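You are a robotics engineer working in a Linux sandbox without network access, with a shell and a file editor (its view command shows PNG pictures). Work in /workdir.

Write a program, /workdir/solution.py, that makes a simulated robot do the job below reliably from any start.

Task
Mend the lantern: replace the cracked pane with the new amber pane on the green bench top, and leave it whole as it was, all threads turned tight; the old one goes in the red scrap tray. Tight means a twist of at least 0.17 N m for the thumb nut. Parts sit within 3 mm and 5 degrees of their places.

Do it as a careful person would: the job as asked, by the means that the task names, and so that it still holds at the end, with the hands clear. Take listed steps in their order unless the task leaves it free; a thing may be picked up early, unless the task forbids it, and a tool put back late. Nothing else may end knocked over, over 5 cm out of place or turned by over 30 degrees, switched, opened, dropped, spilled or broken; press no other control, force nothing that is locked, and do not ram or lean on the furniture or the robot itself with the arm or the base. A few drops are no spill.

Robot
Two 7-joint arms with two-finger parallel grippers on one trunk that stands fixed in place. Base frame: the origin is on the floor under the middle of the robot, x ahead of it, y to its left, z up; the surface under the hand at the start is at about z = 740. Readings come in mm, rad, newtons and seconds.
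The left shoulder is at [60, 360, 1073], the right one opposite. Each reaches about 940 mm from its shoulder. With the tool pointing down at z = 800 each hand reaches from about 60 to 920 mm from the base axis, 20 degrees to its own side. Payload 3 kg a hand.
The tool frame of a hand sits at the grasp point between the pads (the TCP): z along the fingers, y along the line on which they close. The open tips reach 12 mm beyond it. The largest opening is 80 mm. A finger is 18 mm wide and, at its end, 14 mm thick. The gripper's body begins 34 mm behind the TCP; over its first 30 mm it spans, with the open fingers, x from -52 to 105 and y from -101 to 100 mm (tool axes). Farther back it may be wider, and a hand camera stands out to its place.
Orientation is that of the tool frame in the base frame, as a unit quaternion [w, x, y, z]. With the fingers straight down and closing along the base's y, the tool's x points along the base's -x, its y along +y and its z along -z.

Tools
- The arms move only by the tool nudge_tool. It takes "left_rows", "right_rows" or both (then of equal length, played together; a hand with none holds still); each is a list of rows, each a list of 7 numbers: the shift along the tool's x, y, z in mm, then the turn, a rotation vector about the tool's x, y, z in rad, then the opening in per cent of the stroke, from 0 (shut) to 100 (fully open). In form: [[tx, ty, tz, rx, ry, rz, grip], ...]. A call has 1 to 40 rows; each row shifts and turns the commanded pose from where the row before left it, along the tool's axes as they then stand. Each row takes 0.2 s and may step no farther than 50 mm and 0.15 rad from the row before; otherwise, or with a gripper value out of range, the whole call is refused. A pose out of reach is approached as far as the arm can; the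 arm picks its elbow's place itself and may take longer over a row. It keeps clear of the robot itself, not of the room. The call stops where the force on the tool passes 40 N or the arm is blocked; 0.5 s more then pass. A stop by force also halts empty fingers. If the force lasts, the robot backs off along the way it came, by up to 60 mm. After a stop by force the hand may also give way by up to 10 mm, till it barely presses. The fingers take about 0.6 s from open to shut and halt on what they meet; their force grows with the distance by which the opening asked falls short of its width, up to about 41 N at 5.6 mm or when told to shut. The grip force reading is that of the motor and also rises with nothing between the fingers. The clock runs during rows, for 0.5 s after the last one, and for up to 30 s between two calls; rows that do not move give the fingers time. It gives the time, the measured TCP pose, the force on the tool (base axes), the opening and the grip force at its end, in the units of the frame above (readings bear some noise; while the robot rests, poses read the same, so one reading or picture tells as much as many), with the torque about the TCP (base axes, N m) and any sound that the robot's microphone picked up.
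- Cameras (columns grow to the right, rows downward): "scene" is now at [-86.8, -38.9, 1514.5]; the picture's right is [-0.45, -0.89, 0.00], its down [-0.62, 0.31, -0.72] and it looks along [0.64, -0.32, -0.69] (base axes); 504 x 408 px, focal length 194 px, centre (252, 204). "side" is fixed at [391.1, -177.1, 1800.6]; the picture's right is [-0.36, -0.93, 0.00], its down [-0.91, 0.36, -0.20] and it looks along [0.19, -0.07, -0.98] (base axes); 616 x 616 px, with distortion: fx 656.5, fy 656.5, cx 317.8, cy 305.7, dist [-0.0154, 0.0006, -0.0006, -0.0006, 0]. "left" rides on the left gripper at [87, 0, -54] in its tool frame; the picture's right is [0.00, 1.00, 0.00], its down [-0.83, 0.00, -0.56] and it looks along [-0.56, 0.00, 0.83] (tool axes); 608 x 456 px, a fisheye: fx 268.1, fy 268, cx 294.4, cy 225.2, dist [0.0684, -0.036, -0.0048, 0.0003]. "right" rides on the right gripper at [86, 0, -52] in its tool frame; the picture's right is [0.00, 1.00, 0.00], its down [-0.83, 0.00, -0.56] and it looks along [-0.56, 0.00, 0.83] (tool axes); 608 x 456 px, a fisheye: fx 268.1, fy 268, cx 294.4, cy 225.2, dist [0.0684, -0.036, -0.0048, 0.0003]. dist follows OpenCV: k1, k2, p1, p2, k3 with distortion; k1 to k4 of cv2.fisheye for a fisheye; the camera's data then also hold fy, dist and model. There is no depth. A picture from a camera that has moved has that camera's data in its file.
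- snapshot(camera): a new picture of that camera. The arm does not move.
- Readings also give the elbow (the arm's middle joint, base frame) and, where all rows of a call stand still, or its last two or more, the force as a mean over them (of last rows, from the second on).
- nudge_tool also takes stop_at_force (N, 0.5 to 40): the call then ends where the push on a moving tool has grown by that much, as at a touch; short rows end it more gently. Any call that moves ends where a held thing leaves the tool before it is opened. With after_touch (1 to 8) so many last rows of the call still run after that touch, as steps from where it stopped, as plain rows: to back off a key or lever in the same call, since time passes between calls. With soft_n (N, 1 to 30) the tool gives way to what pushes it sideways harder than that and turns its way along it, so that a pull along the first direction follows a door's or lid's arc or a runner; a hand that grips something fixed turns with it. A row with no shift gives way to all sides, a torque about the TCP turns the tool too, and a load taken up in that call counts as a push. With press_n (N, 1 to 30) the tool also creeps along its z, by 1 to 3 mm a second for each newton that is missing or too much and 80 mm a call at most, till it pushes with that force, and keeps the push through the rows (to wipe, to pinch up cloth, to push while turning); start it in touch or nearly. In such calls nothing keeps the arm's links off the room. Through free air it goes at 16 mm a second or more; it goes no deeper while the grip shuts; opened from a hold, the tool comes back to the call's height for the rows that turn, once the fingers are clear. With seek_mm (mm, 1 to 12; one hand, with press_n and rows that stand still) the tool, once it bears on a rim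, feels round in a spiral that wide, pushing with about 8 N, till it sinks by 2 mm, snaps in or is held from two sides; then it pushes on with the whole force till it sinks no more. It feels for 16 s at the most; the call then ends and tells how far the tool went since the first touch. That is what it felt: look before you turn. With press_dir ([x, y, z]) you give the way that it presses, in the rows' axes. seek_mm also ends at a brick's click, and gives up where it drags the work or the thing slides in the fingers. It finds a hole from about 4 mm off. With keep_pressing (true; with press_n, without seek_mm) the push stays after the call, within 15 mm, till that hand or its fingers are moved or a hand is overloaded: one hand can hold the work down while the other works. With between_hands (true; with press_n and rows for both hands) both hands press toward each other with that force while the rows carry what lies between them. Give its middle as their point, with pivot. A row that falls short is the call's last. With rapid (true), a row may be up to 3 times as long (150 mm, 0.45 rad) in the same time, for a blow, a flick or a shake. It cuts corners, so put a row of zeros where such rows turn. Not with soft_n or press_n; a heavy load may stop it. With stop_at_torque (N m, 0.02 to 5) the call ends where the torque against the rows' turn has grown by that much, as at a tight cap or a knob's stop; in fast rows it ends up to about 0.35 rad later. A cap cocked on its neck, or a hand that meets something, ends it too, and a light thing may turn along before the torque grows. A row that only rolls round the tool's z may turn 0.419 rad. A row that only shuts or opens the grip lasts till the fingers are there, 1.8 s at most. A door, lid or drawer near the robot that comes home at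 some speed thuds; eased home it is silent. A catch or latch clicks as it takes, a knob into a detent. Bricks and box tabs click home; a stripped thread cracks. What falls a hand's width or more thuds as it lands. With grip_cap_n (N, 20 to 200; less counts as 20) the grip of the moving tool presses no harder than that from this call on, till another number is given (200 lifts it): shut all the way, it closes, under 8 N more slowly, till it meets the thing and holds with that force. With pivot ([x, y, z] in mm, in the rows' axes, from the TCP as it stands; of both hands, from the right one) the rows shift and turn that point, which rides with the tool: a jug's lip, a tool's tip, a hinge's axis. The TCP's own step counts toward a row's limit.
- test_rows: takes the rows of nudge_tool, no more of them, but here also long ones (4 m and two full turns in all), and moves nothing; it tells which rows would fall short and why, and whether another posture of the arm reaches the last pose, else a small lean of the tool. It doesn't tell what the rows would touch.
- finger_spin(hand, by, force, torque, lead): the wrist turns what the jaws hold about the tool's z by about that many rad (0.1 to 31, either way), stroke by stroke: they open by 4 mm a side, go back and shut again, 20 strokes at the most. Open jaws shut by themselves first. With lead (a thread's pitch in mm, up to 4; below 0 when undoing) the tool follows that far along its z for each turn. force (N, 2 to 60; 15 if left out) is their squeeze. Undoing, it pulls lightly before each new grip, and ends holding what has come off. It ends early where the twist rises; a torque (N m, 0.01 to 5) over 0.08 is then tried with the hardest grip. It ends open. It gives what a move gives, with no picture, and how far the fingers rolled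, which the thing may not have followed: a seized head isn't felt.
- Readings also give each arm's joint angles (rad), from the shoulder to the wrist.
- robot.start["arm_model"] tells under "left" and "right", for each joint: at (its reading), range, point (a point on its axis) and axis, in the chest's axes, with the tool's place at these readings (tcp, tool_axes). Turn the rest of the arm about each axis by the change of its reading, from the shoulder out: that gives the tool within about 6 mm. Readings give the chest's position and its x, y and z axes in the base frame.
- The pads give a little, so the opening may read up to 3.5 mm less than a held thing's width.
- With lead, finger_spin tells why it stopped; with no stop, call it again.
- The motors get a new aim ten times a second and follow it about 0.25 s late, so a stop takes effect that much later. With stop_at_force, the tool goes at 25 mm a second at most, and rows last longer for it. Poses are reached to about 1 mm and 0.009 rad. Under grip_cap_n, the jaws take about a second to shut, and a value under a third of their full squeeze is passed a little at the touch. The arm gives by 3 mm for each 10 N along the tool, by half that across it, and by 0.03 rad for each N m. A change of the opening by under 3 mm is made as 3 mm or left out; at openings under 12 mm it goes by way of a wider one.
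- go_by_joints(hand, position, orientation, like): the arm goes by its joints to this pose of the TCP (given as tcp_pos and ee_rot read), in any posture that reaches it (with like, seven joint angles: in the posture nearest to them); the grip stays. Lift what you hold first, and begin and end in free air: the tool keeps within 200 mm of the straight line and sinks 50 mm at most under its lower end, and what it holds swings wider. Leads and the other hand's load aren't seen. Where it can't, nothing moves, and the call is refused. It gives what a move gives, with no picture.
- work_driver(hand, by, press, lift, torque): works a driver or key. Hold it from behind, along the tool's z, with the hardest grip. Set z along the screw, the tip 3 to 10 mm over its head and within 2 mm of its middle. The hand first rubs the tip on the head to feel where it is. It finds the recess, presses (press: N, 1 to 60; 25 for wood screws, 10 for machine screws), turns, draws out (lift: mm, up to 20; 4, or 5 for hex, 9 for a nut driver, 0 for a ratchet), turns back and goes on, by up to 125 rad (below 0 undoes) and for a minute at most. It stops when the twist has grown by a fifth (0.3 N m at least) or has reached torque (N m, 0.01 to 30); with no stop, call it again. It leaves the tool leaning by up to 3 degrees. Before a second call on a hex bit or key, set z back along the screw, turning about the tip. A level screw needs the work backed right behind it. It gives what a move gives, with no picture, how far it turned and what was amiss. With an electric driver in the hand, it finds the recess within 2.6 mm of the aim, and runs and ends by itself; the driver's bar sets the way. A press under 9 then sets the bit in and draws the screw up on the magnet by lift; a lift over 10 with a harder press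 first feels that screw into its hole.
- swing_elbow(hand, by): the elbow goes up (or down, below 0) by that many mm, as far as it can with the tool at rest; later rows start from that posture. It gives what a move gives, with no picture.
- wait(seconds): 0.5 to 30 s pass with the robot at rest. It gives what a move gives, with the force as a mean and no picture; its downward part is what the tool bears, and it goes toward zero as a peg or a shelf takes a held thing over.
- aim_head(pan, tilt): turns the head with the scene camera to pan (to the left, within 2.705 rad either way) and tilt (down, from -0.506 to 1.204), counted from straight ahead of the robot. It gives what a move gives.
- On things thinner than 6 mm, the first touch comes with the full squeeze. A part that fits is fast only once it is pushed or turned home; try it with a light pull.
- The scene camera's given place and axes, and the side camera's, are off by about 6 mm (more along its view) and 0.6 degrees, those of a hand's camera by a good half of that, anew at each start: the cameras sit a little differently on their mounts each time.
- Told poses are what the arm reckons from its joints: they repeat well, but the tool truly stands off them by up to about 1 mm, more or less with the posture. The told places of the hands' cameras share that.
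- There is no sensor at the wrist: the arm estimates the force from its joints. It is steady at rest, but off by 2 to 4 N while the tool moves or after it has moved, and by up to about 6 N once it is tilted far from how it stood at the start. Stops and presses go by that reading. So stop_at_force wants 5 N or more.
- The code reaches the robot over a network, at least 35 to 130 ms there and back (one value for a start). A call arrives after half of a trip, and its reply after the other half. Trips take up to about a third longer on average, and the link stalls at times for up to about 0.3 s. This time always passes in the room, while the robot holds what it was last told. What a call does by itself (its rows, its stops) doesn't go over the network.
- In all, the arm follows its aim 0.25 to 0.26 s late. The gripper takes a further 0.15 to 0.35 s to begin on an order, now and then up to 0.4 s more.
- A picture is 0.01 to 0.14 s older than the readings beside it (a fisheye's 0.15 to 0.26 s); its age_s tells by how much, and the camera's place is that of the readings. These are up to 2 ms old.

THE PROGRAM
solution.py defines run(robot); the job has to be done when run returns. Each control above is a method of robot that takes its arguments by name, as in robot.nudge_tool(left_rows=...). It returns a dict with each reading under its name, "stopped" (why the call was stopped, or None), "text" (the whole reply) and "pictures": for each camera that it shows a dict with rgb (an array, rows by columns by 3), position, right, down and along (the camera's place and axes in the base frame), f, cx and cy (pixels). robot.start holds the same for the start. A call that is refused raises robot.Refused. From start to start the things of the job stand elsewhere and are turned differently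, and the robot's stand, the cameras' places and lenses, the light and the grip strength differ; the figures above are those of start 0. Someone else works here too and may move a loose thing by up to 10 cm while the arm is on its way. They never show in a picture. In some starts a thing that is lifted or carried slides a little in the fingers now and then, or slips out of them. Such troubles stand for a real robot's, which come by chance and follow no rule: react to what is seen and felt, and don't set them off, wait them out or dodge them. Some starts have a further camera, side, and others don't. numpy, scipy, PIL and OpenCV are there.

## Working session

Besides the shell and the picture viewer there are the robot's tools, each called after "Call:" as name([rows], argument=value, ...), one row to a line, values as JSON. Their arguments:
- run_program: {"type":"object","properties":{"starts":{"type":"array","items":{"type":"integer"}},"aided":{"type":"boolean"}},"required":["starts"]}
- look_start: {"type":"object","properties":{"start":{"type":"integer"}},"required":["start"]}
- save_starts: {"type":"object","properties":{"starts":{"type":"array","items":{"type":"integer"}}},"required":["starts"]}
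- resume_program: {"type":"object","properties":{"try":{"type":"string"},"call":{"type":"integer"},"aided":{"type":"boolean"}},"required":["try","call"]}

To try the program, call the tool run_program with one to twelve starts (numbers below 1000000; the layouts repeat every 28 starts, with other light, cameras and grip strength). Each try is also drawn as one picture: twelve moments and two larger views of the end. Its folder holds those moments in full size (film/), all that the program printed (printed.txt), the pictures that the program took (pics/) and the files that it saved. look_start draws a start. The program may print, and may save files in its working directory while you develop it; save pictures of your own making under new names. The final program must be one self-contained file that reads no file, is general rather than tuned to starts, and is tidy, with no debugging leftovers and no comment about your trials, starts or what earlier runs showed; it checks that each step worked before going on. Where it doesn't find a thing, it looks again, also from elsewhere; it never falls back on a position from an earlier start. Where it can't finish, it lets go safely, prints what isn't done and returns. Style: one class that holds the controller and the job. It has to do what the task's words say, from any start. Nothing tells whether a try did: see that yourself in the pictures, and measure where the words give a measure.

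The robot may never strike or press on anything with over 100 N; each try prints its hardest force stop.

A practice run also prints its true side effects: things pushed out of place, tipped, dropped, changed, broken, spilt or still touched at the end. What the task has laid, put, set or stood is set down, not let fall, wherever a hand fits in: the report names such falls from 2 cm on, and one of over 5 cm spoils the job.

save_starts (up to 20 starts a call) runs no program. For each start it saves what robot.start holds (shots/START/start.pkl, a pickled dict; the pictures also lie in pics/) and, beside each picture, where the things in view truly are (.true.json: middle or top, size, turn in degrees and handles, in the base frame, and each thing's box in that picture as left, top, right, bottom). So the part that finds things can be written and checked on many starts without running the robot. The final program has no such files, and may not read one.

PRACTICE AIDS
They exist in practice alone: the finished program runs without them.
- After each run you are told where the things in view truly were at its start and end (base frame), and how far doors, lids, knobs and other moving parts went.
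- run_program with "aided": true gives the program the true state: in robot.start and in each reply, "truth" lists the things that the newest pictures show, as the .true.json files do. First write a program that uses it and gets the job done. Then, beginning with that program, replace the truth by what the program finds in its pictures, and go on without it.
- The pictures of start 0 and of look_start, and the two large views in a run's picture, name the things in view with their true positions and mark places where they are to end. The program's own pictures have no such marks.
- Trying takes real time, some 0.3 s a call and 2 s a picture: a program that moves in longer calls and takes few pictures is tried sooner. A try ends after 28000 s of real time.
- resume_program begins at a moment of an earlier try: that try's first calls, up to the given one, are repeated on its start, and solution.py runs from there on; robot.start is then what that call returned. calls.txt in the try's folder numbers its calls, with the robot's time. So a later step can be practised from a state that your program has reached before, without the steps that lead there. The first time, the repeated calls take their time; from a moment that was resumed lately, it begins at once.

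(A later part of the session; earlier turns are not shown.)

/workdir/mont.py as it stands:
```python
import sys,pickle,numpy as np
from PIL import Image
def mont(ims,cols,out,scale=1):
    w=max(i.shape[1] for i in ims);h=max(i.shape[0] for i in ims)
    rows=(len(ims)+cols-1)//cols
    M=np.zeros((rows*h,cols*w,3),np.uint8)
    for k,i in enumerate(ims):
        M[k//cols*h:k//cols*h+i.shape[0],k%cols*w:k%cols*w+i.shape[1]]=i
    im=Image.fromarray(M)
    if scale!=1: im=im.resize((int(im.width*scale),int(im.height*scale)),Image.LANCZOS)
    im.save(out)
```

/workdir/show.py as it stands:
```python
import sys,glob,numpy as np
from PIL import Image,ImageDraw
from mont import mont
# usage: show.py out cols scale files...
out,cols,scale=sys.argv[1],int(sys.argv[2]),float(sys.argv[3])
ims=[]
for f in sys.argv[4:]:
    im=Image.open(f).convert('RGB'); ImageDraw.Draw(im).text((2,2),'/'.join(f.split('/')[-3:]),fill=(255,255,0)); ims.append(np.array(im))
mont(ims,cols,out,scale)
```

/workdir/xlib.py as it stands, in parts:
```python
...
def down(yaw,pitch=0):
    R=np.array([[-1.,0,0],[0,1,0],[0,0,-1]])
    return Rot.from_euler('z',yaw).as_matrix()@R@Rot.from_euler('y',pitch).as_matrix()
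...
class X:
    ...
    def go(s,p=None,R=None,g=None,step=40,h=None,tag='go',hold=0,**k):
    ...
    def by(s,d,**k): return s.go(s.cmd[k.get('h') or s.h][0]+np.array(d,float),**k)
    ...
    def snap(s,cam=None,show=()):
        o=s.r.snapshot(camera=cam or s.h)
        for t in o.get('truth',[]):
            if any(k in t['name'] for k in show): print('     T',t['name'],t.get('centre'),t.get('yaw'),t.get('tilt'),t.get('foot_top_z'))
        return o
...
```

```bash
cd /workdir; grep -v "turn p\|back p" runs/006_start0/printed.txt | cut -c1-190 | head -56; P=runs/006_start0/pics; ls $P/*_right.png | xargs -n1 basename | tr '\n' ' '; F=($(ls $P/*_right.png)); python3 show.py my/a.png 3 1 ${F[@]:1:9};  python3 show.py my/b.png 3 1 ${F[@]:10:9}
```

```text
[1.8] go p [ 332.7  199.5 1126.6] err [-0.3 -0.5 -0.4] [-0.002  0.    -0.002] F [1.9, -2.3, -0.9] M [0.23, 0.19, 0.03] w 80.1 gf 0.0 | None
[4.7] go p [ 547.  -298.1  960.8] err [-0.6 -1.5  0.8] [-0.002 -0.002  0.002] F [-0.9, 1.2, 1.5] M [-0.26, -0.01, 0.05] w 33.0 gf 0.0 | None
[6.6] go p [ 547.9 -297.4  876.7] err [ 0.3 -0.8  0.7] [-0.002 -0.002  0.002] F [-1.8, -1.5, 1.5] M [0.16, -0.06, -0.07] w 33.0 gf 0.1 | None
[7.9] wind p [ 547.9 -297.2  876.7] err [0. 0. 0.] [0. 0. 0.] F [-0.2, 0.9, 0.8] M [0.06, 0.24, 0.13] w 33.0 gf 0.1 | None
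[50.7] pull p [ 547.2 -297.4  882.4] err [0. 0. 0.] [0. 0. 0.] F [-0.6, 0.2, -6.1] M [0.0, 0.13, -0.14] w 23.8 gf 40.9 | None
[60.2] pull p [ 547.7 -297.8  883. ] err [0. 0. 0.] [0. 0. 0.] F [-0.5, 0.0, -6.1] M [0.07, 0.25, 0.01] w 23.5 gf 41.2 | None
[70.3] pull p [ 547.5 -296.9  885.8] err [0. 0. 0.] [0. 0. 0.] F [-1.3, -1.2, 0.9] M [0.0, 0.09, -0.01] w 23.8 gf 40.8 | None
[71.7] go p [ 547.8 -296.6  926.2] err [0.3 0.3 0.4] [-0.003  0.012  0.   ] F [-1.0, -1.5, -1.0] M [0.11, 0.03, -0.11] w 23.8 gf 40.8 | None
     T thumb nut [548.0, -297.0, 921.0] -139.0 0 [910.0, 932.0]
     T thumb nut [694.0, -309.0, 871.0] -50.0 0 [860.0, 882.0]
[74.1] unwind p [ 547.9 -296.6  926.2] err [0. 0. 0.] [0. 0. 0.] F [1.0, 0.0, 0.5] M [0.03, 0.21, -0.03] w 23.8 gf 41.1 | None
[75.3] go p [ 439.2 -339.2  929.7] err [-0.8  0.8 -0.3] [ 0.002 -0.002 -0.012] F [-1.2, 0.8, -0.3] M [0.07, -0.07, 0.05] w 23.8 gf 40.9 | None
[76.7] go p [ 439.6 -338.6  769.8] err [-0.4  1.4 -0.2] [ 0.002 -0.002 -0.01 ] F [-0.7, 0.7, -0.7] M [-0.1, 0.07, -0.04] w 23.8 gf 41.0 | None
     T thumb nut [439.0, -338.0, 765.0] 11.0 0 [754.0, 776.0]
     T thumb nut [694.0, -309.0, 871.0] -50.0 0 [860.0, 882.0]
[78.3] go p [ 440.  -339.1  755.6] err [0.  0.9 5.6] [ 0.002  0.    -0.01 ] F [-1.6, -0.2, 1.8] M [0.06, 0.23, 0.13] w 23.8 gf 41.3 | stopped in row 5 (right hand): the force on the tool cha
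     >> stopped in row 5 (right hand): the force on the tool changed by as much as was asked; the commanded pose now lies on the row's line, as far along as the tool got
[79.3] go p [ 440.1 -339.1  755.6] err [0.1 0.  0. ] [0. 0. 0.] F [-1.6, -0.3, 2.0] M [0.05, 0.24, 0.13] w 44.0 gf 0.0 | None
[80.0] go p [ 439.9 -339.   795.5] err [-0.1  0.1 -0.1] [-0.    -0.002 -0.002] F [0.1, -0.8, 0.0] M [0.0, 0.02, -0.15] w 44.0 gf 0.1 | None
     T thumb nut [440.0, -339.0, 751.0] 11.0 0 [740.0, 762.0]
     T thumb nut [694.0, -309.0, 871.0] -50.0 0 [860.0, 882.0]
[81.4] go p [ 439.4 -338.   944.5] err [-0.6  1.1 -1.1] [-0.    -0.002 -0.   ] F [-1.6, 0.0, 0.9] M [0.11, -0.06, -0.03] w 44.0 gf 0.1 | None
[83.5] go p [ 694.2 -309.9  960.5] err [ 0.  -0.5  0.5] [-0.006 -0.002 -0.004] F [-2.3, 0.0, 0.3] M [-0.1, -0.05, 0.05] w 33.9 gf 0.0 | None
[84.7] go p [ 694.4 -309.8  877.4] err [ 0.2 -0.4  1.4] [-0.006 -0.004 -0.004] F [-1.3, 0.5, 1.9] M [-0.15, -0.07, -0.08] w 33.9 gf 0.1 | None
[86.0] wind p [ 693.9 -310.1  877.2] err [0. 0. 0.] [0. 0. 0.] F [-0.3, 1.1, 0.3] M [-0.14, 0.12, -0.05] w 33.9 gf 0.0 | None
[129.3] pull p [ 693.6 -309.8  881.4] err [0. 0. 0.] [0. 0. 0.] F [-2.6, 0.8, -6.1] M [-0.08, -0.18, -0.12] w 23.5 gf 41.3 | None
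[139.0] pull p [ 693.5 -310.   883.2] err [0. 0. 0.] [0. 0. 0.] F [-1.9, 0.1, -7.1] M [-0.07, 0.05, -0.03] w 23.8 gf 41.2 | None
[149.0] pull p [ 693.6 -309.5  886.1] err [0. 0. 0.] [0. 0. 0.] F [-0.5, -0.3, -0.1] M [0.07, -0.11, 0.05] w 24.1 gf 40.8 | None
[150.3] go p [ 694.2 -310.1  926.1] err [ 0.6 -0.6  0. ] [0. 0. 0.] F [0.6, 1.1, 0.8] M [-0.23, 0.13, 0.0] w 24.1 gf 41.2 | None
     T thumb nut [440.0, -339.0, 751.0] 11.0 0 [740.0, 762.0]
     T thumb nut [694.0, -310.0, 921.0] -140.0 0 [910.0, 932.0]
[152.7] unwind p [ 694.  -309.3  925.6] err [0. 0. 0.] [0. 0. 0.] F [-1.0, 1.2, 0.1] M [-0.06, 0.03, -0.13] w 24.1 gf 41.2 | None
[154.8] go p [ 440.7 -277.7  929.9] err [ 0.7  2.3 -0.1] [-0.002 -0.006 -0.01 ] F [-1.0, -1.2, 0.0] M [0.06, -0.04, -0.1] w 24.1 gf 41.0 | None
[156.5] go p [ 440.3 -277.1  771. ] err [0.3 2.9 1. ] [ 0.    -0.004 -0.012] F [0.0, 0.6, -0.1] M [-0.06, 0.18, 0.0] w 24.1 gf 41.0 | None
     T thumb nut [440.0, -339.0, 751.0] 11.0 0 [740.0, 762.0]
     T thumb nut [440.0, -277.0, 766.0] 0.0 0 [754.0, 777.0]
[158.2] go p [ 440.  -277.3  756.4] err [0.  2.7 6.4] [ 0.    -0.002 -0.012] F [-2.0, 1.3, 1.7] M [-0.08, -0.23, -0.1] w 24.4 gf 41.1 | stopped in row 5 (right hand): the force on the tool c
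     >> stopped in row 5 (right hand): the force on the tool changed by as much as was asked; the commanded pose now lies on the row's line, as far along as the tool got
[159.3] go p [ 440.  -277.3  756.4] err [0. 0. 0.] [0. 0. 0.] F [-2.3, 0.2, 1.5] M [-0.04, -0.21, -0.04] w 44.2 gf 0.0 | None
[160.2] go p [ 440.7 -276.9  796.2] err [ 0.7  0.4 -0.2] [0. 0. 0.] F [-1.6, 0.4, 0.7] M [-0.03, -0.1, -0.04] w 44.2 gf 0.0 | None
     T thumb nut [440.0, -339.0, 751.0] 11.0 0 [740.0, 762.0]
     T thumb nut [440.0, -277.0, 751.0] 0.0 0 [740.0, 762.0]
[161.8] go p [ 440.6 -276.5  946.3] err [ 0.6  0.8 -0.1] [ 0.002 -0.002  0.   ] F [-0.9, 0.7, -0.3] M [-0.09, 0.14, -0.03] w 44.2 gf 0.0 | None
[163.3] go p [ 622.2 -302.8  979.7] err [ 1.2  0.2 -0.3] [-0.004  0.006 -0.004] F [-1.3, -1.1, 0.3] M [0.2, 0.06, -0.13] w 44.2 gf 0.2 | None
   T {'name': 'lantern roof', 'centre': [620.0, -304.0, 878.0], 'size': [128.0, 128.0, 48.0], 'yaw': -49.0, 'tilt': 0, 'foot_top_z': [854.0, 902.0]}
[164.5] go p [ 620.9 -303.5  929.4] err [ 0.9  0.5 -0.6] [-0.004  0.004 -0.004] F [-0.1, -0.5, 0.6] M [-0.06, 0.16, -0.09] w 44.2 gf 0.0 | None
[165.4] go p [ 620.5 -304.2  895.3] err [ 0.5 -0.2 -0.7] [-0.004  0.004 -0.004] F [-2.4, 0.5, 0.0] M [-0.11, 0.01, -0.09] w 44.2 gf 0.0 | None
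[166.6] go p [ 620.4 -304.   895.2] err [ 0.4  0.  -0.8] [-0.002  0.004 -0.004] F [-2.3, 0.8, 0.4] M [-0.13, 0.02, -0.11] w 26.9 gf 41.3 | None
[168.6] go p [ 620.6 -304.3  944.9] err [ 0.6 -0.3 -1.1] [-0.002  0.004 -0.004] F [-1.3, -0.6, -1.6] M [0.14, 0.02, -0.01] w 26.9 gf 41.0 | None
     T white lantern [621.0, -304.0, 807.0] -49.0 0 [740.0, 874.0]
     T lantern frame [620.0, -304.0, 847.0] -49.0 0 [840.0, 854.0]
     T lantern roof [620.0, -304.0, 928.0] -49.0 0 [904.0, 952.0]
[170.4] go p [ 481.1 -140.8  949.1] err [ 1.1 -0.8 -0.9] [-0.004  0.004 -0.004] F [-0.7, -1.1, -1.0] M [0.08, -0.04, -0.01] w 26.9 gf 41.2 | None
[171.8] go p [ 480.4 -139.8  799.2] err [ 0.4  0.2 -0.8] [-0.002  0.002 -0.004] F [-1.9, -2.1, 0.8] M [0.31, -0.03, -0.01] w 26.9 gf 40.5 | None
[173.9] go p [ 481.6 -139.8  781. ] err [1.6 0.2 6. ] [-0.002  0.004 -0.006] F [-0.6, 0.3, 0.5] M [0.27, 0.02, -0.08] w 26.9 gf 40.5 | stopped in row 7 (right hand): the force on the tool ch
     >> stopped in row 7 (right hand): the force on the tool changed by as much as was asked; the commanded pose now lies on the row's line, as far along as the tool got
000_right.png 035_right.png 037_right.png 041_right.png 045_right.png 078_right.png 080_right.png 084_right.png 088_right.png 091_right.png 093_right.png 097_right.png 099_right.png 106_right.png 108_right.png 110_right.png 112_right.png 114_right.png 
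```

View /workdir/my/a.png

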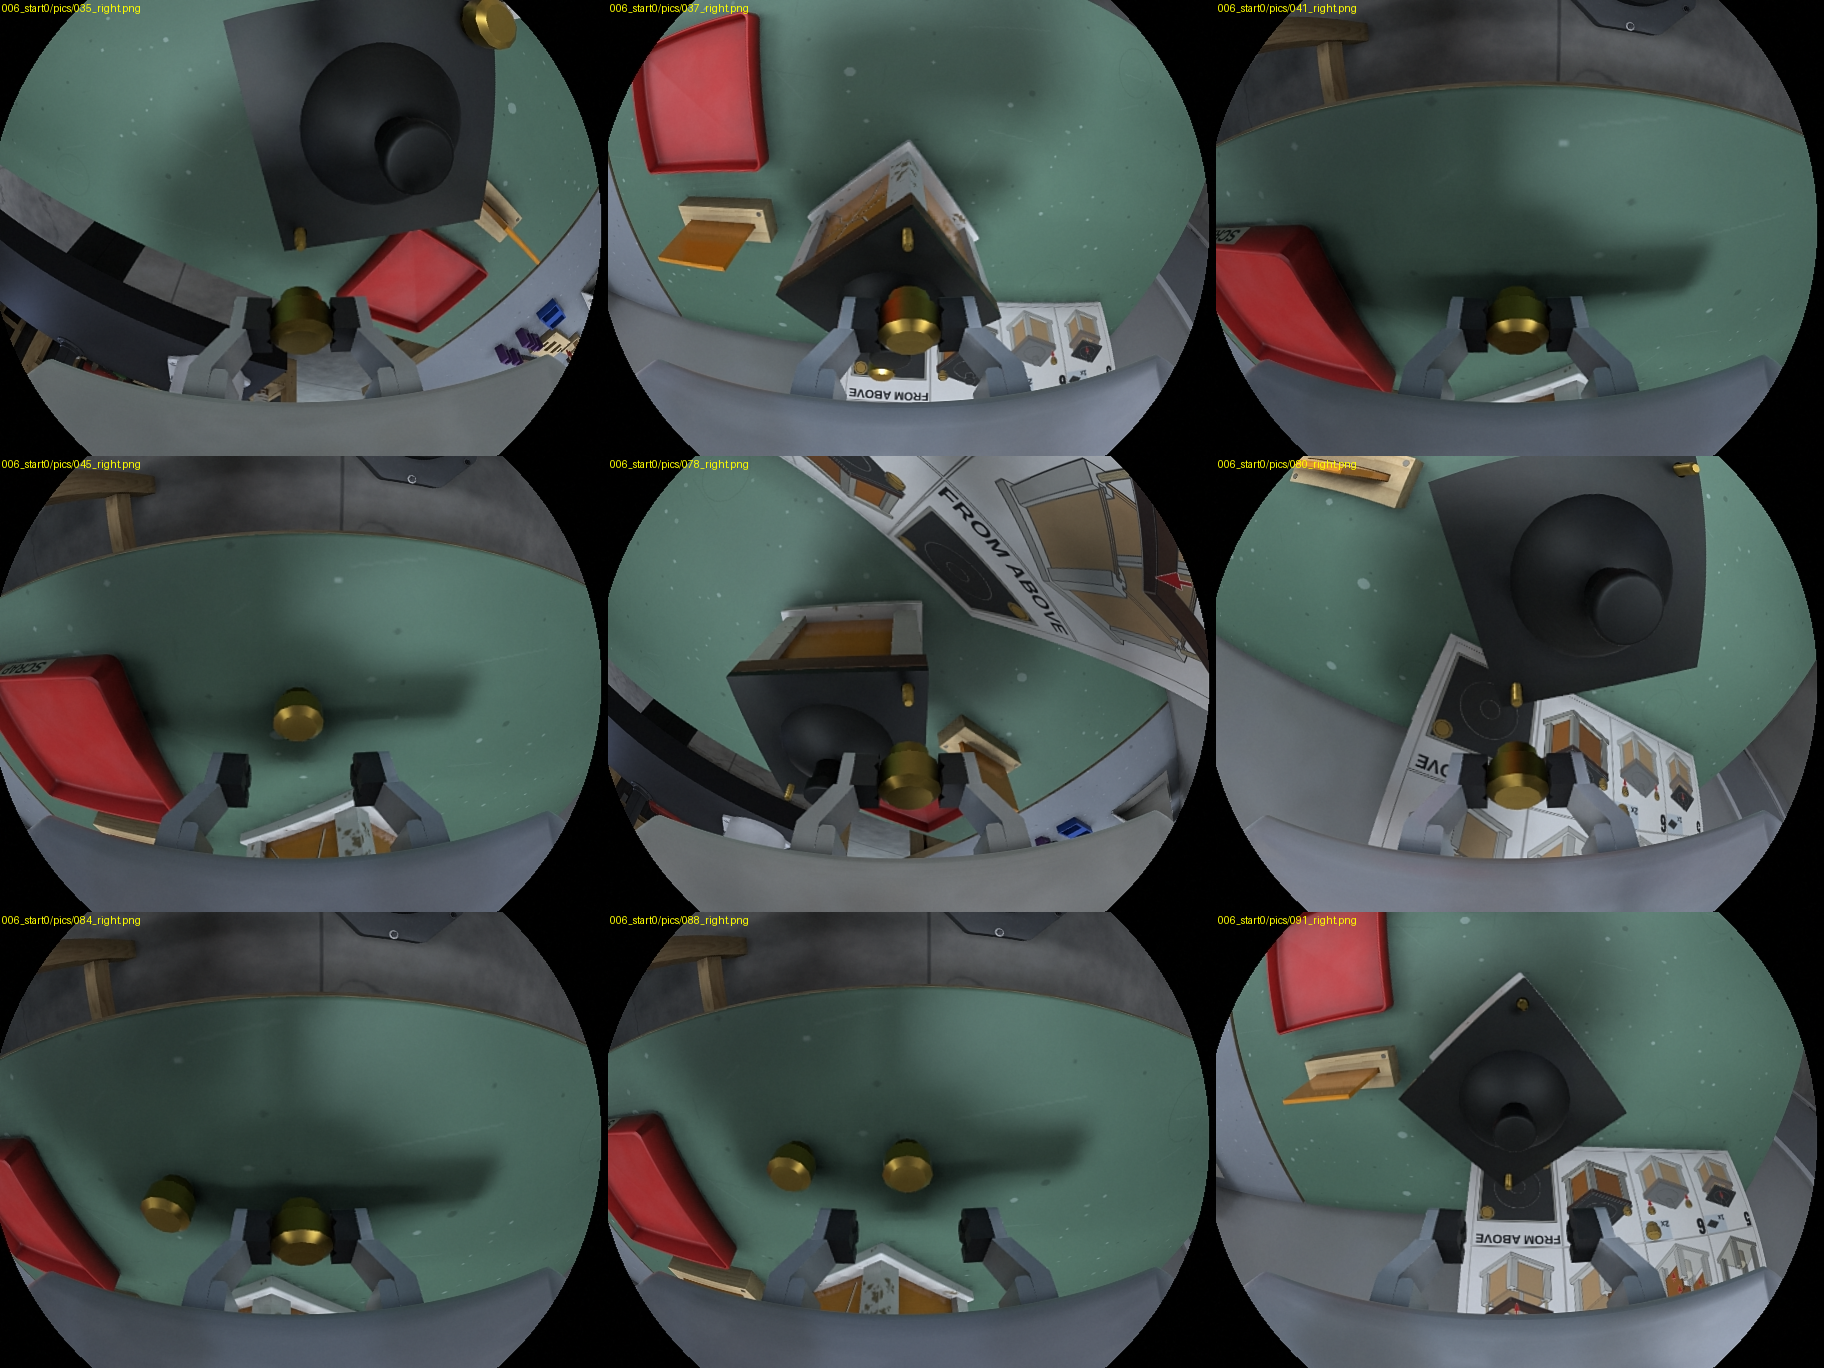

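View /workdir/my/b.png

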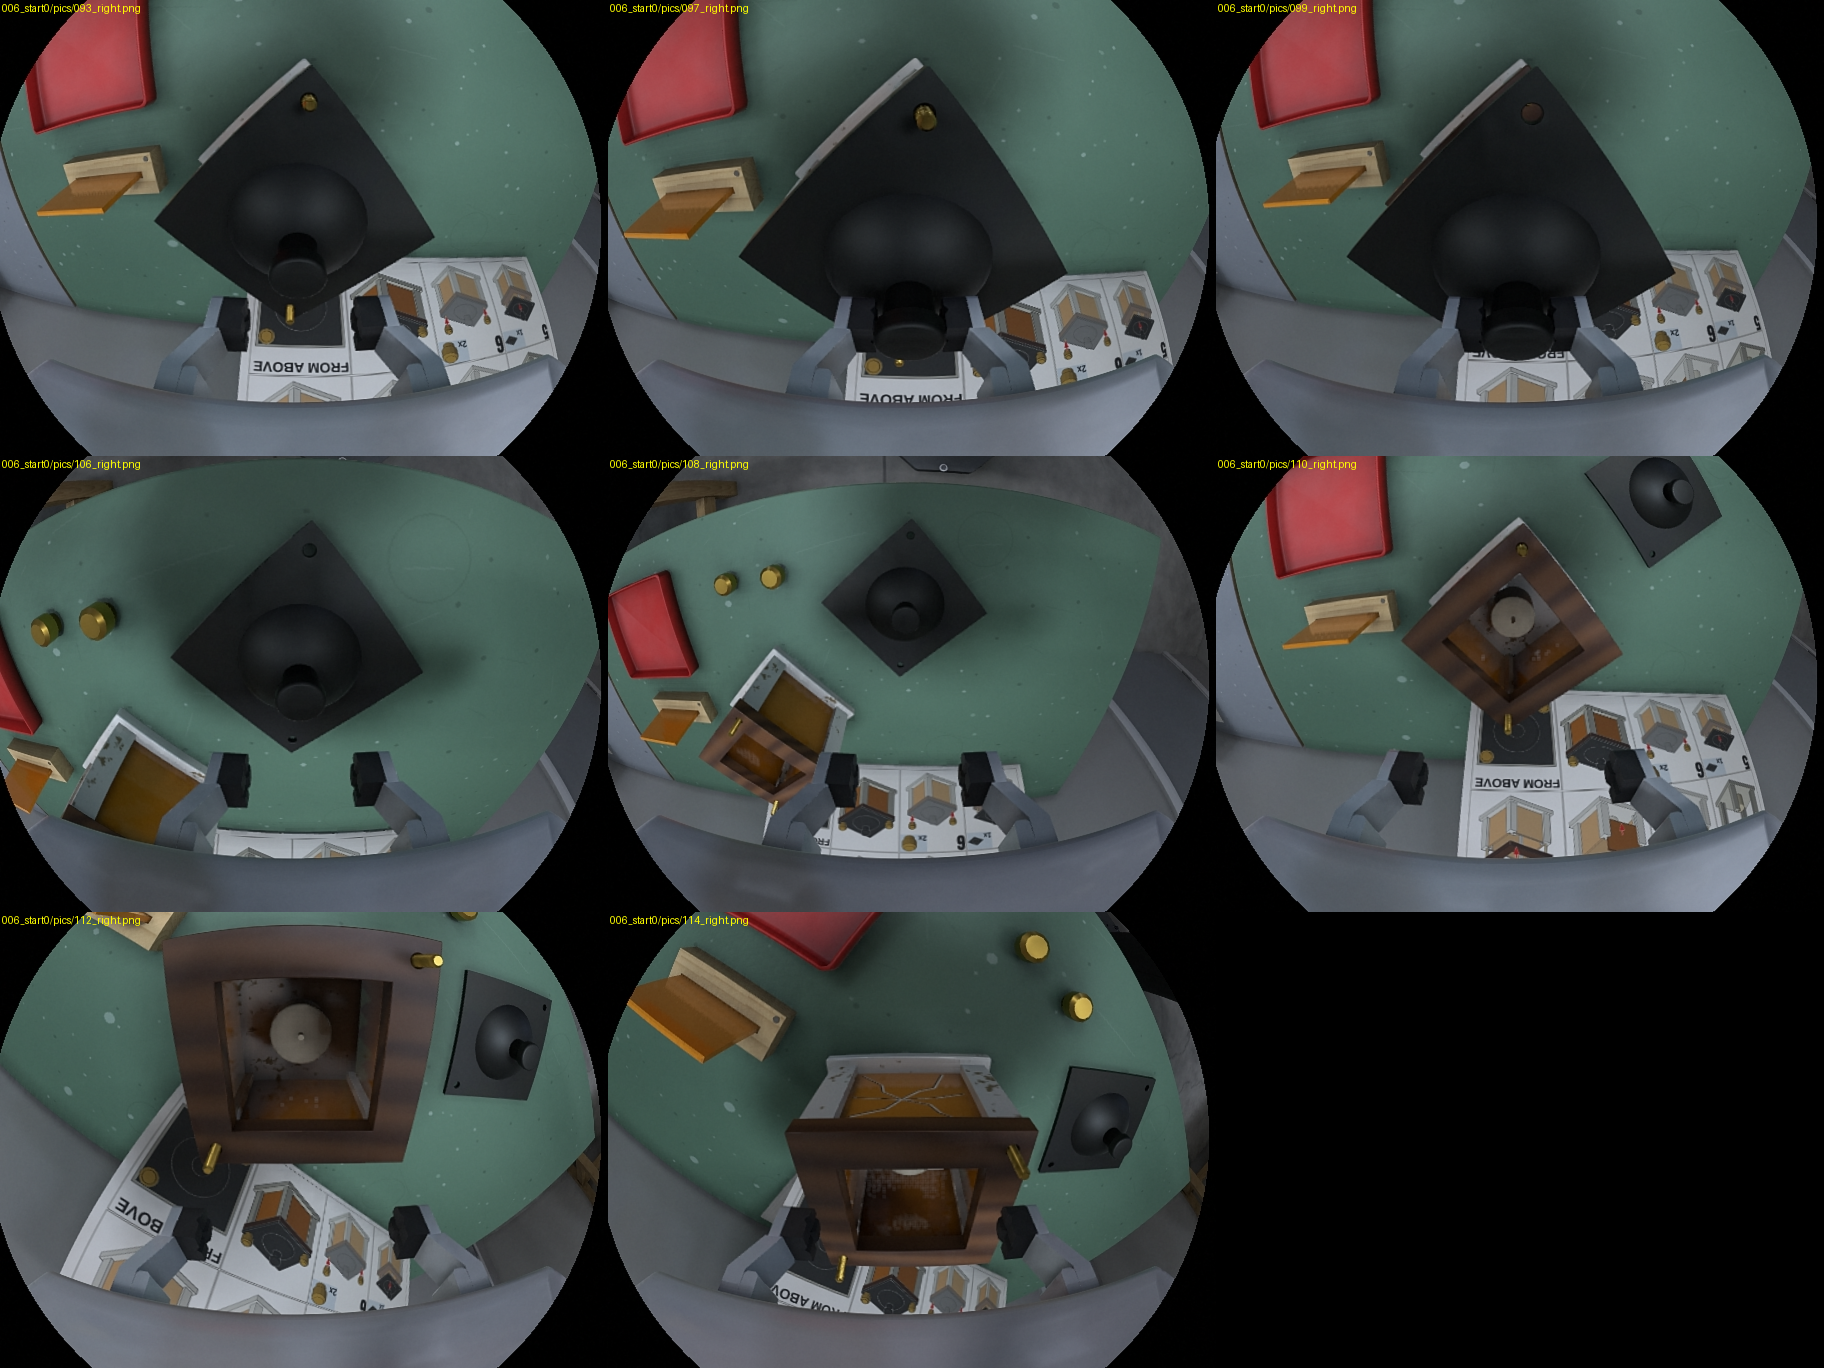

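```bash
cd /workdir; cat > solution.py <<'E'
import sys; sys.path.insert(0,'/workdir')
from xlib import *
def run(robot):
    x=X(robot)
    c=np.array([620.4,-304.,0]); a=np.radians(41)
    d=np.array([np.cos(a),np.sin(a),0]); e=np.array([-d[1],d[0],0])
    x.go(c-d*52+[0,0,930],down(a-np.pi/2),g=55);x.snap()
    x.go(c-d*52+[0,0,853.5]); x.go(g=0); x.snap(show=['frame'])
    x.by([0,0,12],step=4); x.snap(show=['frame'])
    x.by([0,0,30],step=8); x.snap(show=['frame'])
    x.by([0,0,40]);
    park=np.array([610,-90.,0])
    x.go(park+[0,0,935]); x.go(park+[0,0,770]);x.snap(show=['frame']); x.go(park+[0,0,745],step=4,stop_at_force=6)
    x.go(g=55); x.by([0,0,60]); x.snap(show=['frame']); x.by([0,0,120])
    x.go(c+[0,0,950],down(a),g=100);x.snap(show=['lantern'])
    x.go(c+d*60+[0,0,890],down(a));x.snap()
    x.go(c+d*0+[0,0,890],down(a));x.snap()
    x.go(c-d*52+[0,0,900],down(a-np.pi/2),g=30);x.snap()
    x.go(c-d*52+[0,0,829]);x.snap()
    x.go(g=0);x.snap(show=['crack'])
    x.by([0,0,100],step=10);x.snap(show=['crack','white'])
    x.by([0,0,10]);
    x.go(c-d*52+e*-40+[0,0,940]);x.snap()
E
```

```text
(no output)
```

Call:
resume_program(try="006_start0", call=90, aided=true)

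```text
start 0: the program ran to its end; ended at 215 s after 35 calls; force stops 0; side effects: ln cracked is still touched; picture: runs/007_start0/film.png
truly, at the start (base frame, mm): white lantern middle [621.0, -303.0, 807.0], turned -50.0 degrees; amber pane middle [588.0, -264.0, 795.0], turned 40.0 degrees; amber pane middle [620.0, -505.0, 791.0], turned -90.0 degrees; lantern frame middle [621.0, -303.0, 847.0], turned -50.0 degrees; lantern roof middle [621.0, -303.0, 878.0], turned -50.0 degrees; thumb nut middle [548.0, -297.0, 871.0], turned -50.0 degrees; thumb nut middle [695.0, -309.0, 871.0], turned -50.0 degrees; cracked pane middle [582.0, -337.0, 795.0], turned -50.0 degrees; red scrap tray top [480.0, -520.0, 744.0], turned -90.0 degrees; red scrap tray middle [480.0, -520.0, 752.0], turned -90.0 degrees
truly, at the end (base frame, mm): white lantern middle [621.0, -304.0, 807.0], turned -49.0 degrees; amber pane middle [660.0, -270.0, 795.0], turned -49.0 degrees; amber pane middle [587.0, -264.0, 795.0], turned 41.0 degrees; amber pane middle [655.0, -344.0, 795.0], turned 41.0 degrees; amber pane middle [620.0, -505.0, 791.0], turned -90.0 degrees; lantern frame middle [650.0, -55.0, 747.0], turned -49.0 degrees; lantern roof middle [481.0, -140.0, 764.0], turned -49.0 degrees; thumb nut middle [440.0, -339.0, 751.0], turned 11.0 degrees; thumb nut middle [440.0, -277.0, 751.0], turned 0.0 degrees; cracked pane middle [608.0, -368.0, 906.0], turned -49.0 degrees; red scrap tray top [480.0, -520.0, 744.0], turned -90.0 degrees; red scrap tray middle [480.0, -520.0, 752.0], turned -90.0 degrees; leaflet middle [815.0, -152.0, 885.0], turned -93.0 degrees
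0.07] w 23.5 gf 40.4 | stopped in row 7 (right hand): the force on the tool changed by as much as was asked; the commanded pose now lies on the row's line, as far along as the tool got
     >> stopped in row 7 (right hand): the force on the tool changed by as much as was asked; the commanded pose now lies on the row's line, as far along as the tool got
[197.7] go p [610.3 -88.6 753. ] err [ 0.   0.  -0.1] [-0.002  0.001  0.   ] F [-1.2, 1.3, 0.9] M [-0.07, -0.03, -0.02] w 43.4 gf 0.1 | None
[198.6] go p [610.6 -88.6 813.2] err [0.3 0.  0.1] [0. 0. 0.] F [-2.0, 0.3, 0.3] M [-0.21, -0.03, -0.02] w 43.4 gf 0.1 | None
     T lantern frame [650.0, -55.0, 747.0] -49.0 0 [740.0, 754.0]
[199.8] go p [610.7 -87.6 932.2] err [ 0.4  1.  -0.9] [-0.003 -0.001  0.   ] F [-0.2, -0.8, 0.6] M [-0.02, 0.19, -0.16] w 43.4 gf 0.0 | None
[202.7] go p [ 620.2 -302.8  950.7] err [-0.2  1.2  0.7] [-0.004  0.     0.004] F [-0.6, 0.7, 1.0] M [-0.1, 0.0, -0.17] w 79.5 gf 0.0 | None
     T white lantern [621.0, -304.0, 807.0] -49.0 0 [740.0, 874.0]
     T lantern frame [650.0, -55.0, 747.0] -49.0 0 [740.0, 754.0]
     T lantern roof [481.0, -140.0, 764.0] -49.0 0 [740.0, 788.0]
[203.9] go p [ 665.8 -264.   890.8] err [0.1 0.6 0.8] [-0.007  0.002 -0.002] F [-2.3, -0.3, 1.6] M [0.05, -0.12, 0.0] w 79.5 gf 0.1 | None
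[205.1] go p [ 620.3 -303.8  891.1] err [-0.1  0.2  1.1] [-0.006 -0.    -0.002] F [0.0, -0.2, -0.2] M [0.01, 0.01, -0.01] w 79.5 gf 0.0 | None
[208.2] go p [ 580.7 -337.1  901.1] err [-0.5  1.   1.1] [-0.006  0.001 -0.003] F [-0.6, 1.0, 0.7] M [-0.15, 0.07, -0.15] w 23.8 gf 0.2 | None
[209.4] go p [ 580.9 -337.3  830. ] err [-0.3  0.8  1. ] [-0.005  0.002 -0.002] F [-1.9, 0.8, 1.0] M [0.0, -0.1, -0.12] w 23.8 gf 0.0 | None
[210.7] go p [ 580.9 -337.8  830. ] err [-0.3  0.3  1. ] [-0.005  0.002 -0.002] F [-1.8, 0.7, 1.2] M [0.02, -0.1, -0.03] w 4.5 gf 40.6 | None
     T cracked pane [581.0, -338.0, 795.0] -49.0 0 [752.0, 839.0]
[213.3] go p [ 580.6 -337.3  929.5] err [-0.6  0.8  0.5] [-0.006  0.001 -0.003] F [-1.4, -1.0, -0.4] M [0.12, 0.04, -0.04] w 4.5 gf 40.4 | None
     T white lantern [621.0, -304.0, 807.0] -49.0 0 [740.0, 874.0]
     T cracked pane [581.0, -338.0, 895.0] -49.0 0 [852.0, 939.0]
[214.1] go p [ 581.3 -336.9  939.8] err [0.1 1.2 0.8] [-0.006  0.001 -0.003] F [-1.4, -0.3, 0.0] M [0.06, 0.09, -0.17] w 4.5 gf 40.5 | None
[215.0] go p [ 607.4 -366.8  940.9] err [0.  1.5 0.9] [-0.005  0.002 -0.001] F [-1.0, -0.3, 1.3] M [0.03, -0.1, -0.11] w 4.5 gf 40.5 | None
```

```bash
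cd /workdir; head -16 runs/007_start0/printed.txt | cut -c1-170;  P=runs/007_start0/pics; ls $P/*_right.png | xargs -n1 basename | tr '\n' ' '; F=($(ls $P/*_right.png)); n=${#F[@]}; python3 show.py my/a.png 3 1 ${F[@]:n-14:6} ${F[@]:n-4:3};  python3 show.py my/b.png 2 1.5 ${F[@]:n-8:3} ${F[@]:n-1:1}
```

```text
[185.2] go p [ 581.7 -337.6  929.5] err [ 0.5  0.5 -0.5] [ 0.007  0.006 -0.003] F [-0.6, 0.3, -0.2] M [0.09, 0.13, -0.16] w 44.0 gf 0.0 | None
[186.2] go p [ 581.2 -336.3  853.6] err [0.  1.8 0.1] [ 0.007  0.006 -0.001] F [-2.0, -0.7, 1.3] M [0.06, -0.04, -0.1] w 44.0 gf 0.1 | None
[187.6] go p [ 581.2 -336.7  853.3] err [ 0.   1.4 -0.2] [ 0.009  0.005 -0.001] F [-0.5, -0.2, 1.2] M [0.06, 0.13, -0.05] w 23.5 gf 40.5 | None
     T lantern frame [621.0, -304.0, 847.0] -49.0 0 [840.0, 854.0]
[188.8] go p [ 581.4 -337.1  864.7] err [ 0.2  1.  -0.8] [ 0.005  0.006 -0.001] F [-1.0, 1.1, -0.7] M [-0.11, -0.08, -0.07] w 23.5 gf 41.0 | None
     T lantern frame [621.0, -304.0, 859.0] -49.0 0 [851.0, 866.0]
[190.2] go p [ 581.5 -337.5  895.5] err [0.3 0.6 0. ] [ 0.005  0.006 -0.001] F [-2.4, -0.7, -0.1] M [0.05, 0.0, -0.03] w 23.5 gf 41.0 | None
     T lantern frame [621.0, -304.0, 889.0] -49.0 0 [882.0, 897.0]
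[191.0] go p [ 581.6 -337.8  935. ] err [ 0.4  0.3 -0.5] [ 0.005  0.006 -0.001] F [-1.1, -1.0, -0.8] M [0.11, 0.08, -0.14] w 23.5 gf 40.8 | None
[192.9] go p [611.9 -89.6 935.2] err [1.9 0.4 0.2] [ 0.005  0.006 -0.001] F [-1.4, -0.9, 0.7] M [0.02, -0.03, -0.11] w 23.5 gf 40.9 | None
[194.5] go p [610.5 -88.3 770.3] err [0.5 1.7 0.3] [ 0.004  0.005 -0.001] F [-0.8, 1.0, 1.1] M [-0.18, 0.05, -0.05] w 23.5 gf 41.3 | None
     T lantern frame [650.0, -55.0, 764.0] -49.0 0 [757.0, 771.0]
[196.5] go p [610.3 -88.6 753.1] err [0.3 1.4 8.1] [ 0.009  0.005 -0.001] F [-1.5, 1.0, 2.6] M [-0.09, -0.07, -0.07] w 23.5 gf 40.4 | stopped in row 7 (right hand): the f
     >> stopped in row 7 (right hand): the force on the tool changed by as much as was asked; the commanded pose now lies on the row's line, as far along as the tool got
[197.7] go p [610.3 -88.6 753. ] err [ 0.   0.  -0.1] [-0.002  0.001  0.   ] F [-1.2, 1.3, 0.9] M [-0.07, -0.03, -0.02] w 43.4 gf 0.1 | None
[198.6] go p [610.6 -88.6 813.2] err [0.3 0.  0.1] [0. 0. 0.] F [-2.0, 0.3, 0.3] M [-0.21, -0.03, -0.02] w 43.4 gf 0.1 | None
115_right.png 118_right.png 121_right.png 123_right.png 125_right.png 129_right.png 134_right.png 137_right.png 139_right.png 141_right.png 144_right.png 146_right.png 148_right.png 150_right.png 153_right.png 
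```

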